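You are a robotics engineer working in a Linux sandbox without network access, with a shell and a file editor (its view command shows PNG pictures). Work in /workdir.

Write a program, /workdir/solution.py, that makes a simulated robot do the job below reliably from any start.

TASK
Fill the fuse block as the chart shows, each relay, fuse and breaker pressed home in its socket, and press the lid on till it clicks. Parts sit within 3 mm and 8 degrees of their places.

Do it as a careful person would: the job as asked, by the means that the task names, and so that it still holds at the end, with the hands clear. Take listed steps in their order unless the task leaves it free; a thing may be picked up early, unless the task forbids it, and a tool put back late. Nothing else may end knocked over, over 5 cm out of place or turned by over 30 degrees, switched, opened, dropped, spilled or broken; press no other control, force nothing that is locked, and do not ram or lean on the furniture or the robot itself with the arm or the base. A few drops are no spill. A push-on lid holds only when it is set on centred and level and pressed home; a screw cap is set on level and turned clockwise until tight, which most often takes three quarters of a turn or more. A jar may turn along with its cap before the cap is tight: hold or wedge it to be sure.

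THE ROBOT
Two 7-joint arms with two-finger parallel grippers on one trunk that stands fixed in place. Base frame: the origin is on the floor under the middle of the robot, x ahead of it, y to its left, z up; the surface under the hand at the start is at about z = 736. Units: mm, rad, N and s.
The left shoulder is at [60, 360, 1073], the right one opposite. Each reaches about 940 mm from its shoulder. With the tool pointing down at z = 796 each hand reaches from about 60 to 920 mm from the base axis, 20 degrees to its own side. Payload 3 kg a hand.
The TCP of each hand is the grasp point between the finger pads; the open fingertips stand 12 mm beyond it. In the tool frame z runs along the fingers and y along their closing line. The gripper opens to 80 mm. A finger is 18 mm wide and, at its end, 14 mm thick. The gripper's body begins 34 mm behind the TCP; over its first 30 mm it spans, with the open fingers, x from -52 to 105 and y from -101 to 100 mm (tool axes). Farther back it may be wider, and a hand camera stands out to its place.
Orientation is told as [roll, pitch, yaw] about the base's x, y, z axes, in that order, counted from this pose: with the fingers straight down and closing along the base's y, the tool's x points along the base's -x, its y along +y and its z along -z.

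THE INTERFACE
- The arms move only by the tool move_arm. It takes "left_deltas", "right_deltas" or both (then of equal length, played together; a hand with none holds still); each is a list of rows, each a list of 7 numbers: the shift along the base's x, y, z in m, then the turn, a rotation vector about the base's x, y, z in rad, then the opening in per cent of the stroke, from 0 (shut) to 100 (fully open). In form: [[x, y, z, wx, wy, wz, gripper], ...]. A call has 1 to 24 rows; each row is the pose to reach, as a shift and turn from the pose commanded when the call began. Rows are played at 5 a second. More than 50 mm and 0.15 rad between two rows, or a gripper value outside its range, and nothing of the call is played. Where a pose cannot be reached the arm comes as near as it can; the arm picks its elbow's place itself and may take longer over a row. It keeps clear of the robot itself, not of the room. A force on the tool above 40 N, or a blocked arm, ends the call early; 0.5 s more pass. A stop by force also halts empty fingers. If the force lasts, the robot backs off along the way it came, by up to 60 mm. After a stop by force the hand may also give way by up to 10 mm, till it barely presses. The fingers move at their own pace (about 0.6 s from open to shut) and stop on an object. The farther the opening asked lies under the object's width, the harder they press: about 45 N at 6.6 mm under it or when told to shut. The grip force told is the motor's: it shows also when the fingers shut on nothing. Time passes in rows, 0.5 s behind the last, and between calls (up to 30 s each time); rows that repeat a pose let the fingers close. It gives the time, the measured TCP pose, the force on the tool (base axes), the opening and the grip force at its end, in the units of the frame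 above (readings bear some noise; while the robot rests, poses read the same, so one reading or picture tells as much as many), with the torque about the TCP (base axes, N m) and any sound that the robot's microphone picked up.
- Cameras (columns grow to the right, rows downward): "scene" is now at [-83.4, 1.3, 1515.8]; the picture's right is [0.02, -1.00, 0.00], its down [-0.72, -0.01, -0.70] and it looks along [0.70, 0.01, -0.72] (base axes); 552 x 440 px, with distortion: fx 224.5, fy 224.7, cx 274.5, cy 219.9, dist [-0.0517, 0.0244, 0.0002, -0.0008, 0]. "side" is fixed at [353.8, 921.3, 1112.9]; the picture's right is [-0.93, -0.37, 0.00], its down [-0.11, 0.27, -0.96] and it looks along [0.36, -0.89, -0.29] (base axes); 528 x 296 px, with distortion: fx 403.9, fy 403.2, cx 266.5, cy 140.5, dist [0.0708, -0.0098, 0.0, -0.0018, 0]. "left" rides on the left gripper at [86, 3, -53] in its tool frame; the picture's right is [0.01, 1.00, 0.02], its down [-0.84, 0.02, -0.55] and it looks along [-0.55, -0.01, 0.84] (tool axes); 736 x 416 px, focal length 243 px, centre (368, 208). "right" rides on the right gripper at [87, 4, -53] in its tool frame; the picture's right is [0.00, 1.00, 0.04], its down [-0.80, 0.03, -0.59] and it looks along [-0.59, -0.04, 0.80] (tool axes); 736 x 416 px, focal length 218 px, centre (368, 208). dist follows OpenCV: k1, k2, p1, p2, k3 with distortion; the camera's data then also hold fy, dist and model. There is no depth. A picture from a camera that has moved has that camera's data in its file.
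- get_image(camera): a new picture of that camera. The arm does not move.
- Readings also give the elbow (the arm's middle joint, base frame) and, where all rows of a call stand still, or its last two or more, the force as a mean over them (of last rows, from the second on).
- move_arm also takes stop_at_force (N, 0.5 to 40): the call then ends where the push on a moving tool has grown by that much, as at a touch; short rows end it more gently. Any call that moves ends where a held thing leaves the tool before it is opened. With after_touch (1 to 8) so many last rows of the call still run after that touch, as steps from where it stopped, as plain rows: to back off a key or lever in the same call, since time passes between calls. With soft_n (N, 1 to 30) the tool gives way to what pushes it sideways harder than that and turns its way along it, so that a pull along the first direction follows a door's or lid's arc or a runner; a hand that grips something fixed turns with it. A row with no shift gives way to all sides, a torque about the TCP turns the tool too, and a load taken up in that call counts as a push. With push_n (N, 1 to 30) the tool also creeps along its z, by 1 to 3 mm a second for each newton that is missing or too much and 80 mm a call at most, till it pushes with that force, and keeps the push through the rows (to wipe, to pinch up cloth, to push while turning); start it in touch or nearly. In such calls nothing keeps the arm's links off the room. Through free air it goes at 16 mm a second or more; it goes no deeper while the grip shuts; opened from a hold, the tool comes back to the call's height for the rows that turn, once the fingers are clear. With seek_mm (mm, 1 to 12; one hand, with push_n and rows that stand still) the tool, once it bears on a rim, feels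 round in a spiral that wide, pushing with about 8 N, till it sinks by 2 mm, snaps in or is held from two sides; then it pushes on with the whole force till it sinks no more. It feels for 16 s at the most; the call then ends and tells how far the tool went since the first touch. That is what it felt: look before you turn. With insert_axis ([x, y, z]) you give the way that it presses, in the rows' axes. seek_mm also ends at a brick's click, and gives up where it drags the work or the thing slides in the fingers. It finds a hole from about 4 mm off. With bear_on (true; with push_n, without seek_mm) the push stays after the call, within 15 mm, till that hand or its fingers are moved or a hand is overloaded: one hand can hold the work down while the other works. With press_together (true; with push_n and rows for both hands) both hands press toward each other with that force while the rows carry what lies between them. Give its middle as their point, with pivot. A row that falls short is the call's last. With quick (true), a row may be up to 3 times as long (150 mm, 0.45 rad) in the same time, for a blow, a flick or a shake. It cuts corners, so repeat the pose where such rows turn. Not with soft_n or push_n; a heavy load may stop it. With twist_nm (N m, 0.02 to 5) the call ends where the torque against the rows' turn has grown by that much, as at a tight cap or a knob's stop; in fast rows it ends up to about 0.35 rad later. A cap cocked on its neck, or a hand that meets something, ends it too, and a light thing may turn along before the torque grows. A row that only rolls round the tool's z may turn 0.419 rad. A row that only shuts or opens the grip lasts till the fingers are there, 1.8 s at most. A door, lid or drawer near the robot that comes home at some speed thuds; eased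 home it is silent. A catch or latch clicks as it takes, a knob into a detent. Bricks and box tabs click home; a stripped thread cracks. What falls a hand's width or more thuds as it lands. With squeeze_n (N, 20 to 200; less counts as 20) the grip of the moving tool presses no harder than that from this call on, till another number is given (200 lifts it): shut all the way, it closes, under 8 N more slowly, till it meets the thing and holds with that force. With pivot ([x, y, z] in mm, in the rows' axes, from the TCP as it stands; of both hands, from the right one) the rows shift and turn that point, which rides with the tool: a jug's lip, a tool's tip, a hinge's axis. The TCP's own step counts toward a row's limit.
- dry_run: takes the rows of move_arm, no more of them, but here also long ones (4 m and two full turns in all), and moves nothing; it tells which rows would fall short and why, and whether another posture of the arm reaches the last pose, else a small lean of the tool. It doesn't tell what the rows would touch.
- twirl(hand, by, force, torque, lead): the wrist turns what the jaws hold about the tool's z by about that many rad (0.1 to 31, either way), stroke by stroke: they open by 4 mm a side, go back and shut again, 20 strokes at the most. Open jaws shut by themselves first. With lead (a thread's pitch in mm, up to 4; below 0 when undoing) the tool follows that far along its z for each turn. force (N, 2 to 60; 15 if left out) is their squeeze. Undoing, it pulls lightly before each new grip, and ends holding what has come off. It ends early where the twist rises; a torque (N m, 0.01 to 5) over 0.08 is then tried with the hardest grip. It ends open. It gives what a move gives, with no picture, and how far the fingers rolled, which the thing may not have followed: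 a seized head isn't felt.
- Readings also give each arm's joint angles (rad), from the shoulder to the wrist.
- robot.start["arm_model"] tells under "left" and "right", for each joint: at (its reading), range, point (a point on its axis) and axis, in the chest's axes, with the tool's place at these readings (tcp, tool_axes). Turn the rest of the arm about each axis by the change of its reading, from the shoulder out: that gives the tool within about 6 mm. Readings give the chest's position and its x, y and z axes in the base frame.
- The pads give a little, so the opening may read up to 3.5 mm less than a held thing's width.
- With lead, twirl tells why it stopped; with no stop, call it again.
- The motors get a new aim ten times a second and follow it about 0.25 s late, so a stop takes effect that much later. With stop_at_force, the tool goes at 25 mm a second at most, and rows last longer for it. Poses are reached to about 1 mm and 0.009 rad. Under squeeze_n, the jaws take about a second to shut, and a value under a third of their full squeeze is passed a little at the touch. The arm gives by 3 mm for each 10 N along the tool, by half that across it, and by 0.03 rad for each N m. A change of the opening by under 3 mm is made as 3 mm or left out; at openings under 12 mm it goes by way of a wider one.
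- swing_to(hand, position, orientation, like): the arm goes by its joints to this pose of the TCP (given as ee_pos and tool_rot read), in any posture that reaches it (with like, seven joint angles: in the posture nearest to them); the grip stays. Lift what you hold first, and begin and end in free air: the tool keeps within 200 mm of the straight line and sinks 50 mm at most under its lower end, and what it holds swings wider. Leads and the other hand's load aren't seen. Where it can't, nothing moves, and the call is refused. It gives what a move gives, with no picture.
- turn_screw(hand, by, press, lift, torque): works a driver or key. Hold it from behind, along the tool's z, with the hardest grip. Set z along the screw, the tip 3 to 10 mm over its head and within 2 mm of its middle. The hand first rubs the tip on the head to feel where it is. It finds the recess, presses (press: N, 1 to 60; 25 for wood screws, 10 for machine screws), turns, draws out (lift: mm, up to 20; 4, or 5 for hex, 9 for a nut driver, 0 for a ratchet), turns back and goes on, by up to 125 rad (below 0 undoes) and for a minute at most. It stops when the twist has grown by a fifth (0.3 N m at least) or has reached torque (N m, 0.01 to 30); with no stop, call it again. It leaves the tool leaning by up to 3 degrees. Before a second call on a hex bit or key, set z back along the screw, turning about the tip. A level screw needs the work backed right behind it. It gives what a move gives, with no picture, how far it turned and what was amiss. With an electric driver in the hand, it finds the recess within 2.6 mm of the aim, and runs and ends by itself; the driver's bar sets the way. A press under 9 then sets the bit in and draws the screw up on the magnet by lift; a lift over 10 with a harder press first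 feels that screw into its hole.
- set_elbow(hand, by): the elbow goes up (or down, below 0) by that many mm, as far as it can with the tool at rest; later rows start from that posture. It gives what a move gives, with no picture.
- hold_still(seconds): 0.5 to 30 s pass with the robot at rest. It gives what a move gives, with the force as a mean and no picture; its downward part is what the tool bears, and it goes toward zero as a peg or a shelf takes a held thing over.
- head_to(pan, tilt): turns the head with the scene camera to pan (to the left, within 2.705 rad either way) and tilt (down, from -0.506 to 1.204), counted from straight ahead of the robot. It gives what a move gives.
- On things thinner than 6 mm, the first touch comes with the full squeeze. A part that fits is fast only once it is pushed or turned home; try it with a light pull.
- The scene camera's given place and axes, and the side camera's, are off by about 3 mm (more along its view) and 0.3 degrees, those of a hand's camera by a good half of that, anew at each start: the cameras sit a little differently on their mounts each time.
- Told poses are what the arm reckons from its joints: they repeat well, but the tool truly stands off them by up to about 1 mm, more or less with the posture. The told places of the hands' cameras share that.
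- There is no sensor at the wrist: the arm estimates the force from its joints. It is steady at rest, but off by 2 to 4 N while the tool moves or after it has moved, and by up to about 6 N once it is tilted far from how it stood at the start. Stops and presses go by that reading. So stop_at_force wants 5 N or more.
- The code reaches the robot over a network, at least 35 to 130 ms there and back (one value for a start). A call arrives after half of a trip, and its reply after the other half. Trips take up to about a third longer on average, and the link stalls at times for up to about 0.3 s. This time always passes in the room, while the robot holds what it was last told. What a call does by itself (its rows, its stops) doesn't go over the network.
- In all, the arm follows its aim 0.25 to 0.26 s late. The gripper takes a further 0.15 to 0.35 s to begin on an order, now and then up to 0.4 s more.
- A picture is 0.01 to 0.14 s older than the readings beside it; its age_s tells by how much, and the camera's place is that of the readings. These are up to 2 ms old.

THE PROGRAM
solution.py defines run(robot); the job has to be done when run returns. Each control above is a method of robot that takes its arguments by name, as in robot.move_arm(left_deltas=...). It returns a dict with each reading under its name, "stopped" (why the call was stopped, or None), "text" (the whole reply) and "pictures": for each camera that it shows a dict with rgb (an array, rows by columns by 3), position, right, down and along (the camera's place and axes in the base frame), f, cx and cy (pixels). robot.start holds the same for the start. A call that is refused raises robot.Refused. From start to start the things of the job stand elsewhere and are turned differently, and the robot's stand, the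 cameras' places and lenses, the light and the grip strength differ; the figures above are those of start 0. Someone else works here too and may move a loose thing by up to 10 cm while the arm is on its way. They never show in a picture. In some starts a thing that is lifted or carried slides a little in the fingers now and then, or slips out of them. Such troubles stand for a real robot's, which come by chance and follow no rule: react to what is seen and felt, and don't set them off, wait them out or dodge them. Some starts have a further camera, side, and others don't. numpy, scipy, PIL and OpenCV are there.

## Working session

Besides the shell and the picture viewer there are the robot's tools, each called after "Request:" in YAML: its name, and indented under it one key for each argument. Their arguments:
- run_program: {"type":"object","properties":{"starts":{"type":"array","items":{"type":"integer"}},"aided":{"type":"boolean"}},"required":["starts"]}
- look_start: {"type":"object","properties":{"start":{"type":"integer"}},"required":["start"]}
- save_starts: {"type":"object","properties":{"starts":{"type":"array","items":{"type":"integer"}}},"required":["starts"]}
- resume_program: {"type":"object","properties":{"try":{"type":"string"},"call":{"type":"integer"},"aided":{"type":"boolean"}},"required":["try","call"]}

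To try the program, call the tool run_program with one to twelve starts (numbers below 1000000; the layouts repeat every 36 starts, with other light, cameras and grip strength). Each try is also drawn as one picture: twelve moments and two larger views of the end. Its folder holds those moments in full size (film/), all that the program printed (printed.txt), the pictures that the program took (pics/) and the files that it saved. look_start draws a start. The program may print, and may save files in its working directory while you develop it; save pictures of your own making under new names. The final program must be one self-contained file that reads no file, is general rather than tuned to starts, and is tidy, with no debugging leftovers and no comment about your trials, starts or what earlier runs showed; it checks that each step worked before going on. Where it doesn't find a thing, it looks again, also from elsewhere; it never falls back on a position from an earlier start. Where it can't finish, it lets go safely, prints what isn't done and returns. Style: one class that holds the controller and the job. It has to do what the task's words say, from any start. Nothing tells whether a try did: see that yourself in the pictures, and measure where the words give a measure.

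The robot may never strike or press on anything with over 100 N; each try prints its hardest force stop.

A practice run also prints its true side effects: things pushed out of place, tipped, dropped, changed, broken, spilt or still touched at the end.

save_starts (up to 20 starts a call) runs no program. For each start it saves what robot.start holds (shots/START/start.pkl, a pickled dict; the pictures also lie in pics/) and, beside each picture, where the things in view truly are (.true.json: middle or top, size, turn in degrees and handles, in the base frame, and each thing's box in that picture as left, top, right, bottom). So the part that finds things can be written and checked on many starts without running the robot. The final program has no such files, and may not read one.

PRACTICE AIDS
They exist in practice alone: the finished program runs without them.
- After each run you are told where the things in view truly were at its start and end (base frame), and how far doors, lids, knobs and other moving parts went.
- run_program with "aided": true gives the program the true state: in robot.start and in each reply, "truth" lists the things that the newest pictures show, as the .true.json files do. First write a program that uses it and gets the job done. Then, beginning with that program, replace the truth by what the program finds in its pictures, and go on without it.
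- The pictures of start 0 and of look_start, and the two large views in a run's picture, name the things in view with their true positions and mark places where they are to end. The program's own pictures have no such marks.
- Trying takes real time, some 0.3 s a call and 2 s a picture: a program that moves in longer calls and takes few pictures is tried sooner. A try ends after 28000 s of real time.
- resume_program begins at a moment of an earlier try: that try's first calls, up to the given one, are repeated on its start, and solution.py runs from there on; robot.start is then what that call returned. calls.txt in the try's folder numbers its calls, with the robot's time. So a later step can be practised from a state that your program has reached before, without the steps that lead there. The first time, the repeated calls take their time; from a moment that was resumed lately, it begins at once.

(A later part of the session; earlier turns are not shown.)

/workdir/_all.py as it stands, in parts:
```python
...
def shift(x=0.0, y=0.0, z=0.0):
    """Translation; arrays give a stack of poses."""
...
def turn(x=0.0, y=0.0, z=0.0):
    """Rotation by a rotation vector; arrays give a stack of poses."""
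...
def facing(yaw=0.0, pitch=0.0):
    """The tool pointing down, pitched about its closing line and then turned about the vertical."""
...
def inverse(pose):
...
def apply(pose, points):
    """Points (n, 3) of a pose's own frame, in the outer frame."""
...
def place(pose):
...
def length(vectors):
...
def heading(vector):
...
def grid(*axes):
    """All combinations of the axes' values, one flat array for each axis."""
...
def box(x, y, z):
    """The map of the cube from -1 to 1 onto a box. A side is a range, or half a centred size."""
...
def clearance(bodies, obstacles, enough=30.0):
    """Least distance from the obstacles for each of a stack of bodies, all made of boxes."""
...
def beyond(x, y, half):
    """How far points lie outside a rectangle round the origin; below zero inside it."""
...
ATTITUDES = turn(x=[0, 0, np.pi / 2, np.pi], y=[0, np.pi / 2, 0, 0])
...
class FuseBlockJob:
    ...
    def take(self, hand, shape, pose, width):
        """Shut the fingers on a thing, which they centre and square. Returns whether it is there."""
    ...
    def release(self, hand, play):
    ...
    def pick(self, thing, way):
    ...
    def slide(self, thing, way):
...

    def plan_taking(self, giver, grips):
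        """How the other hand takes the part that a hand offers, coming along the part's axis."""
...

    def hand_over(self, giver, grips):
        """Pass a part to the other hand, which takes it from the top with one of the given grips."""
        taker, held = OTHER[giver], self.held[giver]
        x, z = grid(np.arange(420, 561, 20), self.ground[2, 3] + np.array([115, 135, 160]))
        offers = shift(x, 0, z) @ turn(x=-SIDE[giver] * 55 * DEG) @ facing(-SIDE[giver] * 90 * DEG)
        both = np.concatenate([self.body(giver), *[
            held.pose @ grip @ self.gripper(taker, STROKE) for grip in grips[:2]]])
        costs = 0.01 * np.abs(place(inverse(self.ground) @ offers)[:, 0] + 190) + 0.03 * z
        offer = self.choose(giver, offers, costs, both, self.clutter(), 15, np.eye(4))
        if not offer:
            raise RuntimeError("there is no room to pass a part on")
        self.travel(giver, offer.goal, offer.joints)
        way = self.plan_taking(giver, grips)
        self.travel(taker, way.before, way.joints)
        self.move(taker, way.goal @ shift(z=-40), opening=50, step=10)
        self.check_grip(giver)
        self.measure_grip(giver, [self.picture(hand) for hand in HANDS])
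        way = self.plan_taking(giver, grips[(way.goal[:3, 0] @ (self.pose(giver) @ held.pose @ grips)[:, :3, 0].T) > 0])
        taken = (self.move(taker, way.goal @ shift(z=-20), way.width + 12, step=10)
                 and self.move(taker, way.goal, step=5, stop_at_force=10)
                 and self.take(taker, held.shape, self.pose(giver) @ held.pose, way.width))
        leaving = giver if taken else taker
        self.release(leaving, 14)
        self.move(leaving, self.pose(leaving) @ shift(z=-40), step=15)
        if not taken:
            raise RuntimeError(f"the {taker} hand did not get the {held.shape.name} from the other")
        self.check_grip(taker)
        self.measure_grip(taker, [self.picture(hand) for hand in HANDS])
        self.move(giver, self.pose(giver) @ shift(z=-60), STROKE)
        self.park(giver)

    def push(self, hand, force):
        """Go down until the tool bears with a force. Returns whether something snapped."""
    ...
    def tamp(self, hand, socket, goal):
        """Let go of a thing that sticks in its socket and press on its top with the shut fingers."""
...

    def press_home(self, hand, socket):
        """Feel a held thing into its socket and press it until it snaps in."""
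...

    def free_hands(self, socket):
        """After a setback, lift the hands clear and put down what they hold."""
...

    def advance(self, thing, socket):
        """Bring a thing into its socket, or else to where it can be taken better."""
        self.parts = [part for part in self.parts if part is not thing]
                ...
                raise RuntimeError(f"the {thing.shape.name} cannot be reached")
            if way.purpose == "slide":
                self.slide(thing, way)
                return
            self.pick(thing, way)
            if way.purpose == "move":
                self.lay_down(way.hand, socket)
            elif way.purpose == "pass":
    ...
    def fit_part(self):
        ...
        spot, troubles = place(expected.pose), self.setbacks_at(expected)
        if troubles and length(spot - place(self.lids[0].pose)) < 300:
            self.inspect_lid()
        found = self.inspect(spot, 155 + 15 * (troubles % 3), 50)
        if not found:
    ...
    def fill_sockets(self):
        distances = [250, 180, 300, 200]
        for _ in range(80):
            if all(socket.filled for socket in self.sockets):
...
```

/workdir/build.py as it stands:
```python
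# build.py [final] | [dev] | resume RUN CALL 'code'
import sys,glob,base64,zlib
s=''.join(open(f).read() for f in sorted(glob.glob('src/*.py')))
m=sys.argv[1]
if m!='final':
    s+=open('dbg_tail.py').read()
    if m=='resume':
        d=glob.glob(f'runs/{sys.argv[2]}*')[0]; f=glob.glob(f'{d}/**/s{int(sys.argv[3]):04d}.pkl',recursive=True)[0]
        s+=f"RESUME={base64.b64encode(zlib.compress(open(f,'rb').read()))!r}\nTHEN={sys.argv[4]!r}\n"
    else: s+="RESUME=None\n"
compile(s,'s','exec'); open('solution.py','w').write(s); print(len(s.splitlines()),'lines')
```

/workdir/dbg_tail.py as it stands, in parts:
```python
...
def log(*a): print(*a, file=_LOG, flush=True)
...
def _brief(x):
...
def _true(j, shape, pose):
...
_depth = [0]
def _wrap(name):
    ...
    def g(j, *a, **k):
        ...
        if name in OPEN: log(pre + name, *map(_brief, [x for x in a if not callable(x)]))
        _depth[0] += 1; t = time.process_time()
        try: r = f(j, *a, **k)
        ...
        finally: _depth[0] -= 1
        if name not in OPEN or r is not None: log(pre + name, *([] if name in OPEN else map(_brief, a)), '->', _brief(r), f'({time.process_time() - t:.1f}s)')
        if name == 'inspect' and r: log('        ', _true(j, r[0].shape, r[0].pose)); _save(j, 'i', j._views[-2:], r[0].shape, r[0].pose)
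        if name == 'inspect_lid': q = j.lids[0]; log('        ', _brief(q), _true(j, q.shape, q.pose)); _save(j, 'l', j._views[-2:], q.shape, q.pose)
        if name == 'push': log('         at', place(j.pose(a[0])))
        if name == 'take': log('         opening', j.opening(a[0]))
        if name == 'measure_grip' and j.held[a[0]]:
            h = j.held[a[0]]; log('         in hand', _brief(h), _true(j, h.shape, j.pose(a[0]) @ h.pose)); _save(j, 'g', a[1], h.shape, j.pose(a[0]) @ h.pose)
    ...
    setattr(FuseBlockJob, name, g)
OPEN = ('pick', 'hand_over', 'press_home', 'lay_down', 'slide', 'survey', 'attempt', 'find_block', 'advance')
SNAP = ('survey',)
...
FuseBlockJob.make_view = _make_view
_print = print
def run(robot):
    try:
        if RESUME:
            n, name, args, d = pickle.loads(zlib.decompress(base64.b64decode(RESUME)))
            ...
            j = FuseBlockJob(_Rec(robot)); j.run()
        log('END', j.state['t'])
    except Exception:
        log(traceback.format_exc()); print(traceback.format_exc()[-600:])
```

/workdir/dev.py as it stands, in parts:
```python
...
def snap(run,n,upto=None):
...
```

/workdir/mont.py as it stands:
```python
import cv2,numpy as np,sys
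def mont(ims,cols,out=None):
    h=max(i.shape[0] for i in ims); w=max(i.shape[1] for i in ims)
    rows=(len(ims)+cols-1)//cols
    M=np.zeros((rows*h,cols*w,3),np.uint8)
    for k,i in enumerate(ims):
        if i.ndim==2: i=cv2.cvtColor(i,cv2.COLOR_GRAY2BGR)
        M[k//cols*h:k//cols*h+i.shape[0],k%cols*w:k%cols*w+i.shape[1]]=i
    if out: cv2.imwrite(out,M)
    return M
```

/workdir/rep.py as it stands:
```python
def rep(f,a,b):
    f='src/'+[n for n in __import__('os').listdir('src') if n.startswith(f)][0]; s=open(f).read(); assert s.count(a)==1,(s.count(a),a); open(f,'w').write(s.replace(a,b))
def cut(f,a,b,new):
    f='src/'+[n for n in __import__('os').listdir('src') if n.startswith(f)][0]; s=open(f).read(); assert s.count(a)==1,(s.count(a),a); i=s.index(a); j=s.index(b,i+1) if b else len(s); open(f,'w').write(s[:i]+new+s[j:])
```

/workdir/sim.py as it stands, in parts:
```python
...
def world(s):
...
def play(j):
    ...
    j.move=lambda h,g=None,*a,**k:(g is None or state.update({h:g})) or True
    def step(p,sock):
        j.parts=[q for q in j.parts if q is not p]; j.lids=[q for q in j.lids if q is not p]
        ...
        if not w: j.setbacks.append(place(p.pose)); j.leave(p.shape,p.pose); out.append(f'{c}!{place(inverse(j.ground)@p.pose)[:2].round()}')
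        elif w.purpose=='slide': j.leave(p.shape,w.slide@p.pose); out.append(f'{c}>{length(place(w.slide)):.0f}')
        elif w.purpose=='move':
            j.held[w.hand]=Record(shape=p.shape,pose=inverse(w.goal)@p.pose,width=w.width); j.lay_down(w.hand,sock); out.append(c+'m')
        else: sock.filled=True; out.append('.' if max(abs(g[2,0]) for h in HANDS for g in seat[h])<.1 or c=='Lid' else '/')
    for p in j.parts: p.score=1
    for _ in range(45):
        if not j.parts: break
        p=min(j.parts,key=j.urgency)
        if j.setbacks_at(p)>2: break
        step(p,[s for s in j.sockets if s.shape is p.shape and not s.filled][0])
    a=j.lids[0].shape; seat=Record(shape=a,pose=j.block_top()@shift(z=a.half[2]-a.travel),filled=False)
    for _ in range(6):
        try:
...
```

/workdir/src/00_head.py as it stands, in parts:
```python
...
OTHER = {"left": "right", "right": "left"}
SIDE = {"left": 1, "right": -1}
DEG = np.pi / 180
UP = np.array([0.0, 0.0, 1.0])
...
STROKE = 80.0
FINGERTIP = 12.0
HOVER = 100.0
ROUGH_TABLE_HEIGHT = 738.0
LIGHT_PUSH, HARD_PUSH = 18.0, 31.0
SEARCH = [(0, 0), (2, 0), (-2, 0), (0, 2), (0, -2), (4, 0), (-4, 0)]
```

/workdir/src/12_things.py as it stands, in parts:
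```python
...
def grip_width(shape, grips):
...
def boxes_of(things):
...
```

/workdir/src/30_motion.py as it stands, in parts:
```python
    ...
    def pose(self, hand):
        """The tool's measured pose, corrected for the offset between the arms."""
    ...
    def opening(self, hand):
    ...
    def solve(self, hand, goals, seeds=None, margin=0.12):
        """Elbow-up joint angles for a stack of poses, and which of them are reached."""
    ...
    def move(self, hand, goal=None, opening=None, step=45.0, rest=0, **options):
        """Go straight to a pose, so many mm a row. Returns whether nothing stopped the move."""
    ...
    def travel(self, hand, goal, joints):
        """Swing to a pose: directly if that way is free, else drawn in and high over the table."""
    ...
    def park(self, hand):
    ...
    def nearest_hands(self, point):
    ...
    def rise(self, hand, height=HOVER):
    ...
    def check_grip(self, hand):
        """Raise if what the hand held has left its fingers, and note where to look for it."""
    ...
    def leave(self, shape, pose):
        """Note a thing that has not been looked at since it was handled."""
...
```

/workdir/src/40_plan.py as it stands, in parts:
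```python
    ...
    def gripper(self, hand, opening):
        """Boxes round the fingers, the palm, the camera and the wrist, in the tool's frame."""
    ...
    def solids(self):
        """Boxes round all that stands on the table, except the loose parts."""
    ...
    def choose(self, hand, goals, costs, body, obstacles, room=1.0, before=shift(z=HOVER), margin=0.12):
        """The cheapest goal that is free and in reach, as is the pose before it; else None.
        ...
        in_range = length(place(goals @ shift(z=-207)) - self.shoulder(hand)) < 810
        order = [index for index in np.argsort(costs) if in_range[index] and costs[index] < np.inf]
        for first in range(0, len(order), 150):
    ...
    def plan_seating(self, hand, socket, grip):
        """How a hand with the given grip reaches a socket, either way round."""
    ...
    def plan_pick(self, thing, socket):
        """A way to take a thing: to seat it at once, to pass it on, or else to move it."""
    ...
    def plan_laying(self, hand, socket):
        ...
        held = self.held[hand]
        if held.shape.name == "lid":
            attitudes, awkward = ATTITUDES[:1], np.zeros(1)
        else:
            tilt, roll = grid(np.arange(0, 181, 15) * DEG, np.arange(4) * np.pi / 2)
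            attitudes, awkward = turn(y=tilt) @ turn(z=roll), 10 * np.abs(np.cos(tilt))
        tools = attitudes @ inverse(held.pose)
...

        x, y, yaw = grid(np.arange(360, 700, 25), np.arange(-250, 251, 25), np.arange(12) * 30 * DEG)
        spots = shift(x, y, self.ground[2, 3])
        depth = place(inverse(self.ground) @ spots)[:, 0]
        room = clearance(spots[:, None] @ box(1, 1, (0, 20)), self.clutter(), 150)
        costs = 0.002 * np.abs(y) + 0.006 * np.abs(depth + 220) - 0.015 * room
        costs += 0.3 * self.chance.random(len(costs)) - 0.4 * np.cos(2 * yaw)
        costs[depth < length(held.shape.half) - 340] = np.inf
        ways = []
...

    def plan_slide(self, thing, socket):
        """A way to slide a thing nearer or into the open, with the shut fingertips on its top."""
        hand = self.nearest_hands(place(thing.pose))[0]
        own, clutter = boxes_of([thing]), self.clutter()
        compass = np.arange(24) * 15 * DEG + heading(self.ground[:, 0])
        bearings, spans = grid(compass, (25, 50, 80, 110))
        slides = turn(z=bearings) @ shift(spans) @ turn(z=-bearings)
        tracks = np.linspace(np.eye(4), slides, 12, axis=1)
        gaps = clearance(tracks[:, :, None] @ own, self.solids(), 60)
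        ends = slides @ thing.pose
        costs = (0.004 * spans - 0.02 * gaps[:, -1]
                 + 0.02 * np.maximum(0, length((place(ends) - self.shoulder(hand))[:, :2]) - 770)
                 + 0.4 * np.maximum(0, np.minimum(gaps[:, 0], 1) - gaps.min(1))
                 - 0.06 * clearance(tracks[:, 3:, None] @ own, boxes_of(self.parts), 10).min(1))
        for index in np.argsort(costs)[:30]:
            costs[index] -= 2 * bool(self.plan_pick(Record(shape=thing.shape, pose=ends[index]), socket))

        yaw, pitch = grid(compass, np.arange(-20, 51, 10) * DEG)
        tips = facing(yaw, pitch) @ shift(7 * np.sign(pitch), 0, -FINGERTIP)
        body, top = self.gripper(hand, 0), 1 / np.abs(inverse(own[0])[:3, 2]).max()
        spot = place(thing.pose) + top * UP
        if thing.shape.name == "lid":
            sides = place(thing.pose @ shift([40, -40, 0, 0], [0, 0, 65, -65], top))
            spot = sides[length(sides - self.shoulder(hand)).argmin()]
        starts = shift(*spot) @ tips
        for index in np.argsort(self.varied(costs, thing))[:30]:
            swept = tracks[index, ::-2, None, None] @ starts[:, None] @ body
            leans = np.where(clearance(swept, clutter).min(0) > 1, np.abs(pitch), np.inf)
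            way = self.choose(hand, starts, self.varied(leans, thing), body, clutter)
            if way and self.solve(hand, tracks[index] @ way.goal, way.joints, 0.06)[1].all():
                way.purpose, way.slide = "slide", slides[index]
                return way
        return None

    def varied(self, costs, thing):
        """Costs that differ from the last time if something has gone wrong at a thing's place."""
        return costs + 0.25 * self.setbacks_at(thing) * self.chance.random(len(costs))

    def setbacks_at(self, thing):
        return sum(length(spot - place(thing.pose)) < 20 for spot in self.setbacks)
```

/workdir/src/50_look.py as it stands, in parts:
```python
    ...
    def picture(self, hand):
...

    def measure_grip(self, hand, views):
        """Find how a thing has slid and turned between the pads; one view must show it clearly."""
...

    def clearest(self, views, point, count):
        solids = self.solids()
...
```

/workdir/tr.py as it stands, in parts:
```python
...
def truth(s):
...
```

```bash
cd /workdir && grep -B6 -m1 "cannot be reached" /tmp/l4.txt | cut -c1-200; grep read_chart /tmp/l?.txt | cut -c1-200; cat > top.py <<'EOF'
from dev import *
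def top(j,extra=(),c=None,z=1.0,n=640):
    im=np.full((n,n,3),255,np.uint8); c=place(j.ground) if c is None else c
    K=np.array(list(product((-1,1),repeat=3)))
    for B,col in [(j.solids(),(90,90,90)),(boxes_of(j.parts),(200,80,0))]+[(e,(0,0,255) if i==0 else (0,160,0)) for i,e in enumerate(extra)]:
        for b in B:
            P=apply(b,K); u=np.c_[n/2-(P[:,1]-c[1])*z,n/2-(P[:,0]-c[0])*z].astype(int)
            for a in range(8):
                for d in(1,2,4):
                    if a&d==0: cv2.line(im,tuple(u[a].tolist()),tuple(u[a|d].tolist()),col,1)
    return im
EOF
```

```text
         at [710.8  98.  795.9]
  1184 #712 attempt -> True (1.1s)
  1256 #764 attempt
  1256 #764  inspect [853.2  38.7 737.8] 155 50 -> [<fuse [853.5  38.6 737.8] ax[-0.03, 1.0, 0.0] hue 19/0.64 score=0.84>] (0.5s)
         ~orange fuse d=[-0.3 -0.  -0.2] tilt 87
  1260 #768  advance <fuse [853.5  38.6 737.8] ax[-0.03, 1.0, 0.0] hue 19/0.64 score=0.84> <fuse [677.7  93.4 789.2] ax[0.0, 0.0, 1.0] hue 28/0.73>
  1260 #768  advance RAISED the fuse cannot be reached
/tmp/l0.txt:    58 #47  read_chart [<n=24>, <n=47>] -> <shape [999.2   6.6 863.5] ax[-0.86, 0.12, 0.5] score=0.63> (4.0s)
/tmp/l1.txt:    61 #47  read_chart [<n=24>, <n=47>] -> <shape [926.3 -15.6 883.3] ax[-0.86, 0.08, 0.5] score=0.56> (3.9s)
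/tmp/l4.txt:    59 #47  read_chart [<n=24>, <n=47>] -> <shape [955.  261.7 879.4] ax[-0.86, -0.13, 0.5] score=0.63> (4.1s)
/tmp/l5.txt:    60 #47  read_chart [<n=24>, <n=47>] -> <shape [1005.1  -73.9  869.4] ax[-0.86, 0.12, 0.5] score=0.62> (4.0s)
```

```bash
cd /workdir && python - <<'EOF'
from top import *
import sim
j,_=snap('017_start4',764); ims=[top(j,z=.6,n=480),cv2.resize(cv2.imread(j.P[766]),(480,271))]
for s in (2,13,31,7):
    w=sim.world(s); ims.append(top(w,z=.6,n=480)); print(s,w.info,place(w.ground))
mont(ims,3,'v/a.png')
EOF
```

```text
2 chart 0.18 1.15 [305.  60. 145.] [ 679.7  -242.82  731.  ]
13 chart 0.42 1.00 [303. 108. 126.] [694.61 -60.21 734.  ]
31 chart 0.10 1.15 [305.  60. 145.] [621.76 112.75 731.  ]
7 chart 0.44 1.06 [296. 109. 134.] [686.08 119.68 736.  ]
```

View /workdir/v/a.png

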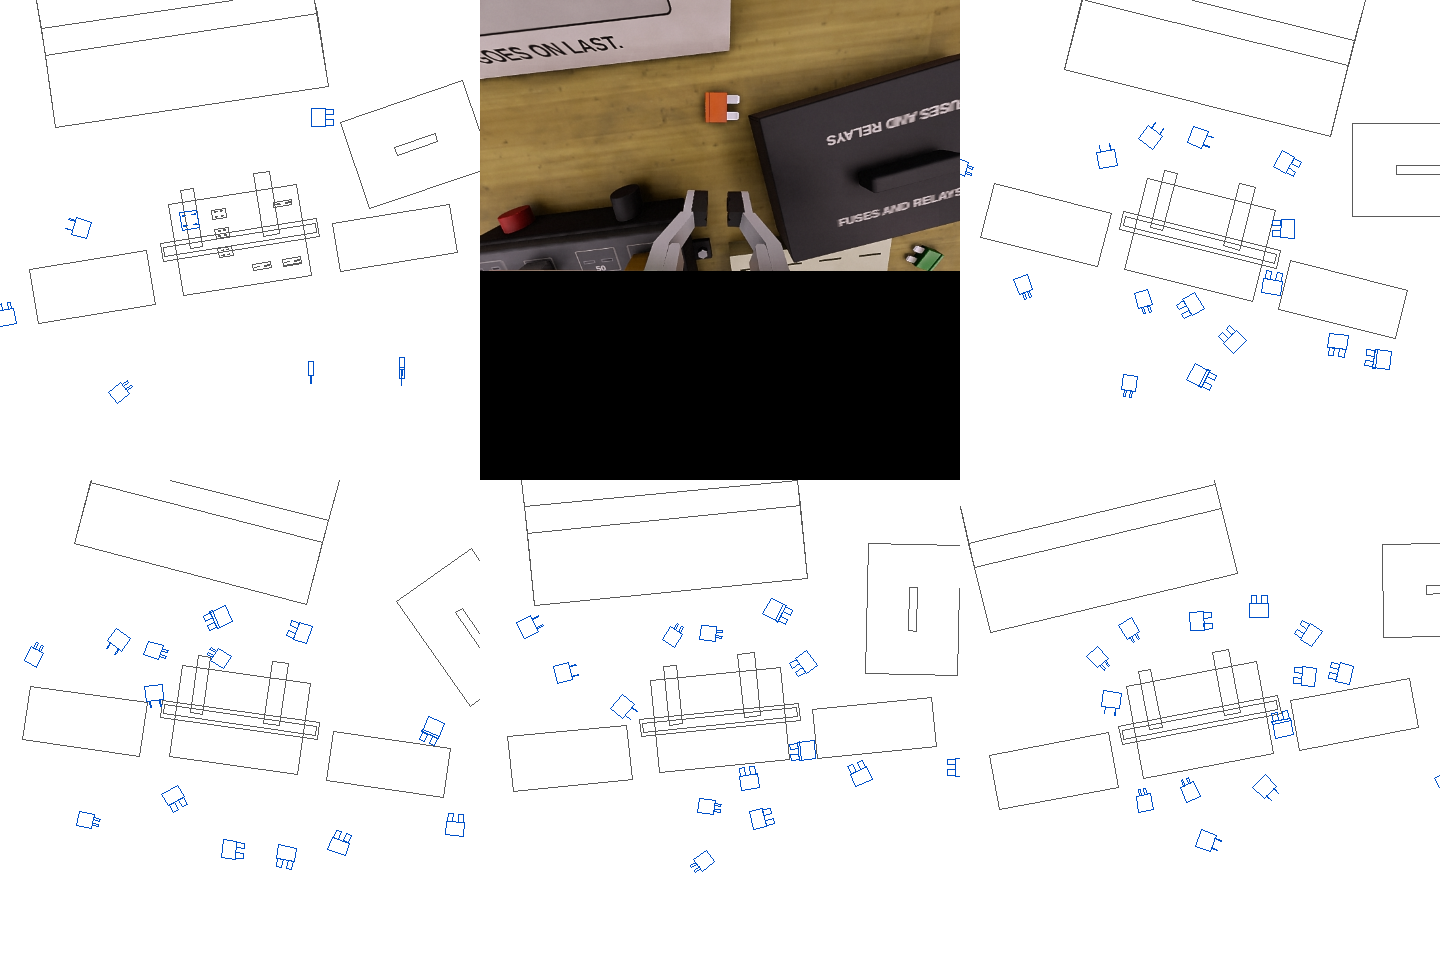

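```bash
cd /workdir && python - <<'EOF'
from rep import *
cut('50',"    def measure_grip","    def clearest","")
rep('00','''LIGHT_PUSH, HARD_PUSH = 18.0, 31.0
SEARCH = [(0, 0), (2, 0), (-2, 0), (0, 2), (0, -2), (4, 0), (-4, 0)]
''','''TOUCH, LIGHT_PUSH, HARD_PUSH = 6.0, 18.0, 30.0
# Where to feel for a socket, across and along the closing line: things slide only across it.
SEARCH = [(0, 0), (2, 0), (-2, 0), (0, 2), (0, -2), (4, 0), (-4, 0), (6, 0), (-6, 0)]
''')
cut('60',"    def plan_taking","    def push",'''    def hand_over(self, giver, grips):
        """Pass a part to the other hand, which takes it from the top with one of the given grips."""
        taker, held = OTHER[giver], self.held[giver]
        x, z = grid(np.arange(420, 561, 20), self.ground[2, 3] + np.array([115, 135, 160]))
        offers = shift(x, 0, z) @ turn(x=-SIDE[giver] * 55 * DEG) @ facing(-SIDE[giver] * 90 * DEG)
        both = np.concatenate([self.body(giver), *[
            held.pose @ grip @ self.gripper(taker, STROKE) for grip in grips[:2]]])
        costs = 0.01 * np.abs(place(inverse(self.ground) @ offers)[:, 0] + 190) + 0.03 * z
        offer = self.choose(giver, offers, costs, both, self.clutter(), 15, np.eye(4))
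        if not offer:
            raise RuntimeError("there is no room to pass a part on")
        self.travel(giver, offer.goal, offer.joints)

        part = self.pose(giver) @ held.pose
        width, before = grip_width(held.shape, grips[0]), shift(*70 * part[:3, 2])
        way = self.choose(taker, part @ grips, 0.05 * grips[:, 2, 3], self.gripper(taker, width + 12),
                          self.pose(giver) @ self.gripper(giver, held.width), -0.5, before)
        if not way:
            raise RuntimeError(f"the {held.shape.name} sits badly in the {giver} hand")
        self.travel(taker, before @ way.goal, way.joints)
        taken = (self.move(taker, way.goal @ shift(z=-25), width + 16, step=10)
                 and self.move(taker, way.goal, step=5, stop_at_force=10)
                 and self.take(taker, held.shape, self.pose(giver) @ held.pose, width))
        leaving = giver if taken else taker
        self.release(leaving, 14)
        self.move(leaving, self.pose(leaving) @ shift(z=-100), step=15)
        self.park(leaving)
        self.check_grip(OTHER[leaving])
        if not taken:
            raise RuntimeError(f"the {taker} hand did not get the {held.shape.name} from the other")

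''')
cut('60',"    def press_home","    def free_hands",'''    def enter(self, hand, socket, goal):
        """Feel for the place where a held thing yields to a light push. Returns whether it does."""
        for x, y in SEARCH:
            above = shift(*goal[:2, :2] @ (x, y), socket.shape.travel + 6) @ goal
            self.move(hand, shift(z=3) @ above, step=5, stop_at_force=10)
            self.move(hand, above, stop_at_force=10)
            self.check_grip(hand)
            heights = []
            for force in (TOUCH, LIGHT_PUSH):
                socket.filled = self.push(hand, force)
                if socket.filled:
                    return True
                self.check_grip(hand)
                heights.append(self.pose(hand)[2, 3] - goal[2, 3])
            if heights[1] < max(heights[0] - 2, socket.shape.travel - 3):
                return True
            self.rise(hand, 25)
        return False

    def press_home(self, hand, socket):
        """Set a held thing into its socket and press it until it snaps in."""
        name = socket.shape.name
        way = self.plan_seating(hand, socket, inverse(self.held[hand].pose))
        if not way:
            raise RuntimeError(f"the {name} sits badly in the {hand} hand")
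        self.travel(hand, shift(z=HOVER) @ way.goal, way.joints)
        self.move(hand, shift(z=45) @ way.goal, step=20)
        self.check_grip(hand)
        if not self.enter(hand, socket, way.goal):
            raise RuntimeError(f"the {name} does not go in")
        socket.filled = socket.filled or self.push(hand, HARD_PUSH)
        if socket.filled:
            self.release(hand, 6)
        else:
            socket.filled = self.tamp(hand, socket, way.goal)
        self.rise(hand)
        if not socket.filled:
            self.leave(socket.shape, socket.pose)
            raise RuntimeError(f"the {name} did not snap in")

''')
rep('40',"        order = [index for index in np.argsort(costs) if in_range","""        other_arm = box((-100, 520), np.multiply((260, 620), -SIDE[hand]), (930, 1500))
        obstacles = np.concatenate([obstacles, [other_arm]])
        order = [index for index in np.argsort(costs) if in_range""")
rep('40',"""        if held.shape.name == "lid":
            attitudes, awkward = ATTITUDES[:1], np.zeros(1)
        else:
""","""        if held.shape.name == "lid":
            attitudes, awkward, middle = ATTITUDES[:1], np.zeros(1), 300 * SIDE[hand]
        else:
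""")
rep('40',"attitudes, awkward = turn(y=tilt) @ turn(z=roll), 10 * np.abs(np.cos(tilt))","attitudes, awkward, middle = turn(y=tilt) @ turn(z=roll), 10 * np.abs(np.cos(tilt)), 0")
rep('40',"x, y, yaw = grid(np.arange(360, 700, 25), np.arange(-250, 251, 25), np.arange(12) * 30 * DEG)","x, y, yaw = grid(np.arange(360, 700, 25), middle + np.arange(-250, 251, 25),\n                         np.arange(12) * 30 * DEG)")
rep('40',"        depth = place(inverse(self.ground) @ spots)[:, 0]\n","        depth, side, _ = place(inverse(self.ground) @ spots).T\n")
rep('40',"0.002 * np.abs(y) +","0.002 * np.abs(y - middle) +")
rep('40',"costs[depth < length(held.shape.half) - 340] = np.inf","costs[beyond(depth, side, (340, 590)) > -held.shape.half.max()] = np.inf")
cut('40',"    def plan_slide","    def varied",'''    def plan_slide(self, thing, socket):
        """A way to slide a thing nearer or into the open, with the shut fingertips on its top."""
        hands = self.nearest_hands(place(thing.pose))
        shoulder = self.shoulder(hands[0])
        own, clutter = boxes_of([thing]), self.clutter()
        compass = np.arange(24) * 15 * DEG + heading(self.ground[:, 0])
        bearings, spans = grid(compass, (25, 50, 80, 110, 150))
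        slides = turn(z=bearings) @ shift(spans) @ turn(z=-bearings)
        tracks = np.linspace(np.eye(4), slides, 12, axis=1)
        gaps = clearance(tracks[:, :, None] @ own, self.solids(), 60)
        ends = [Record(shape=thing.shape, pose=slide @ thing.pose) for slide in slides]
        costs = (0.004 * spans - 0.02 * gaps[:, -1] + [self.setbacks_at(end) for end in ends]
                 + 0.02 * np.maximum(0, length((place(slides @ thing.pose) - shoulder)[:, :2]) - 770)
                 + 0.4 * np.maximum(0, np.minimum(gaps[:, 0], 1) - gaps.min(1))
                 - 0.06 * clearance(tracks[:, 3:, None] @ own, boxes_of(self.parts), 10).min(1))
        for index in np.argsort(costs)[:40]:
            costs[index] -= 2 * bool(self.plan_pick(ends[index], socket))

        yaw, pitch = grid(compass, np.arange(-20, 51, 10) * DEG)
        top = 1 / np.abs(inverse(own[0])[:3, 2]).max()
        spot = place(thing.pose) + top * UP
        if thing.shape.name == "lid":
            sides = place(thing.pose @ shift([40, -40, 0, 0], [0, 0, 65, -65], top))
            spot = sides[length(sides - shoulder).argmin()]
        starts = shift(*spot) @ facing(yaw, pitch) @ shift(7 * np.sign(pitch), 0, -FINGERTIP)
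        for index, hand in product(np.argsort(self.varied(costs, thing))[:40], hands):
            body = self.gripper(hand, 0)
            swept = tracks[index, ::-2, None, None] @ starts[:, None] @ body
            leans = np.where(clearance(swept, clutter).min(0) > 1, np.abs(pitch), np.inf)
            leans[~self.solve(hand, slides[index] @ starts)[1]] = np.inf
            way = self.choose(hand, starts, self.varied(leans, thing), body, clutter)
            if way and self.solve(hand, tracks[index] @ way.goal, way.joints, 0.06)[1].all():
                way.purpose, way.slide = "slide", slides[index]
                return way
        return None

''')
rep('40',"place(thing.pose)) < 20 for","place(thing.pose)) < 30 for")
rep('60',"""            if way.purpose == "slide":
                self.slide(thing, way)
                return
            self.pick(thing, way)
            if way.purpose == "move":""","""            if way.purpose == "slide":
                self.slide(thing, way)
                self.setbacks.append(place(thing.pose))
                return
            self.pick(thing, way)
            if way.purpose == "move" or aside:""")
rep('60',"def advance(self, thing, socket):","def advance(self, thing, socket, aside=False):")
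rep('60','''"""Bring a thing into its socket, or else to where it can be taken better."""''','''"""Bring a thing into its socket, or else (or if asked) aside, where it is easy to take."""''')
rep('70',"""        if troubles and length(spot - place(self.lids[0].pose)) < 300:
            self.inspect_lid()
""","""        to_lid = clearance(boxes_of([expected])[None], boxes_of(self.lids), 500)[0]
        if troubles and to_lid < 200 and self.inspect_lid() and troubles % 2 == 0 and to_lid < 110:
            self.advance(self.lids[0], self.rim, aside=True)
""")
rep('70',"for _ in range(80):","for _ in range(45):")
s=open('dbg_tail.py').read()
s=s.replace("        _depth[0] += 1; t = time","""        if name == 'enter':
            v = j.picture(a[0]); h = j.held[a[0]]; log('         in hand', _brief(h), _true(j, h.shape, j.pose(a[0]) @ h.pose))
        _depth[0] += 1; t = time""").replace("'advance')","'advance', 'enter')")
s=s.replace("if name == 'push': log('         at', place(j.pose(a[0])))","").replace("'->', _brief(r), f'","'->', _brief(r), place(j.pose(a[0])) if name == 'push' else j.opening(a[0]) if name == 'take' else '', f'").replace("        if name == 'take': log('         opening', j.opening(a[0]))\n","")
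s=s.replace("_print = print\n","_print = print\n_said = []\ndef print(*a): log('PRINT', *a); _said.append(a[0])\n").replace("        log('END', j.state['t'])","        log('END', j.state['t']); _print(len(_said) - 1, 'setbacks;', *_said[-1:])").replace("print(traceback.format_exc()[-600:])","_print(len(_said), traceback.format_exc()[-100:])")
open('dbg_tail.py','w').write(s)
s=open('sim.py').read()
s=s.replace("elif w.purpose=='slide': ","elif w.purpose=='slide': j.setbacks.append(place(p.pose)); ").replace("def step(p,sock):","def step(p,sock,aside=False):").replace("elif w.purpose=='move':","elif w.purpose=='move' or aside:")
s=s.replace("    a=j.lids[0].shape; seat=Record(shape=a,pose=j.block_top()@shift(z=a.half[2]-a.travel),filled=False)\n","").replace("    for p in j.parts: p.score=1\n","    for p in j.parts: p.score=1\n    a=j.lids[0].shape; seat=Record(shape=a,pose=j.block_top()@shift(z=a.half[2]-a.travel),filled=False)\n")
s=s.replace("        if j.setbacks_at(p)>2: break\n","        if j.setbacks_at(p)>4: break\n        if j.setbacks_at(p) in(2,4) and clearance(boxes_of([p])[None], boxes_of(j.lids), 500)[0]<110: step(j.lids[0],seat,True)\n")
open('sim.py','w').write(s)
EOF
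python build.py dev; (python sim.py 2 4 7 8 > /tmp/a.txt 2>&1 & python sim.py 13 31 33 34 > /tmp/b.txt 2>&1; wait); cat /tmp/a.txt /tmp/b.txt | cut -c1-220
```

```text
1460 lines
2  OK Fm .F>150 Fm .F>50 Fm ..Fm .L>25 Lm .F>25 L>25 Bm .Fm ...Bm ..L>80 Lm .Fm .L>150 Lm .. 10s
4  OK L>110 Lm .B>25 Fm ..Sm .Sm .Sm .B>25 Fm .F![ 182.-162.] Lm .Sm .Lm ...Bm .Bm .F![ 182.-162.] Lidm F>110 .. 35s
7  FAIL B>150 Bm .L>80 Lm .Sm .Sm ..Sm .Fm .F>80 F>150 Fm .Sm .Fm .F![ 160.-131.] .F>25 .Bm .F![ 160.-131.] Fm .F![ 160.-131.] F![ 160.-131.] F![ 160.-131.] Lid>150 . 78s
8  FAIL S>25 Fm / L>50 .Sm / ...B![133.103.] L>50 Lm ..Sm .Fm ..Lm ..S>25 B![133.103.] .B![133.103.] B![133.103.] B![133.103.] Lid>110 . 88s
13  OK S>80 Sm .L>25 S>25 .B>80 B>150 Bm .F>80 Fm ..L>25 .......L>50 Lm .Sm ... 13s
31  OK Bm .Fm .Fm .Lm .Sm .Sm .S>150 .B>110 .Fm ....Lm ..Fm .. 7s
33  FAIL .F>50 .L>110 Lm ..L![127. 35.] F>50 .F>25 .....Fm .Bm .Fm .L![127. 35.] Fm .L![127. 35.] L![127. 35.] L![127. 35.] . 81s
34  FAIL F>110 ./ Lm .Fm ..Fm .B![172.-22.] ...F>80 Fm ....Lm .B![172.-22.] B![172.-22.] B![172.-22.] B![172.-22.] . 79s
```

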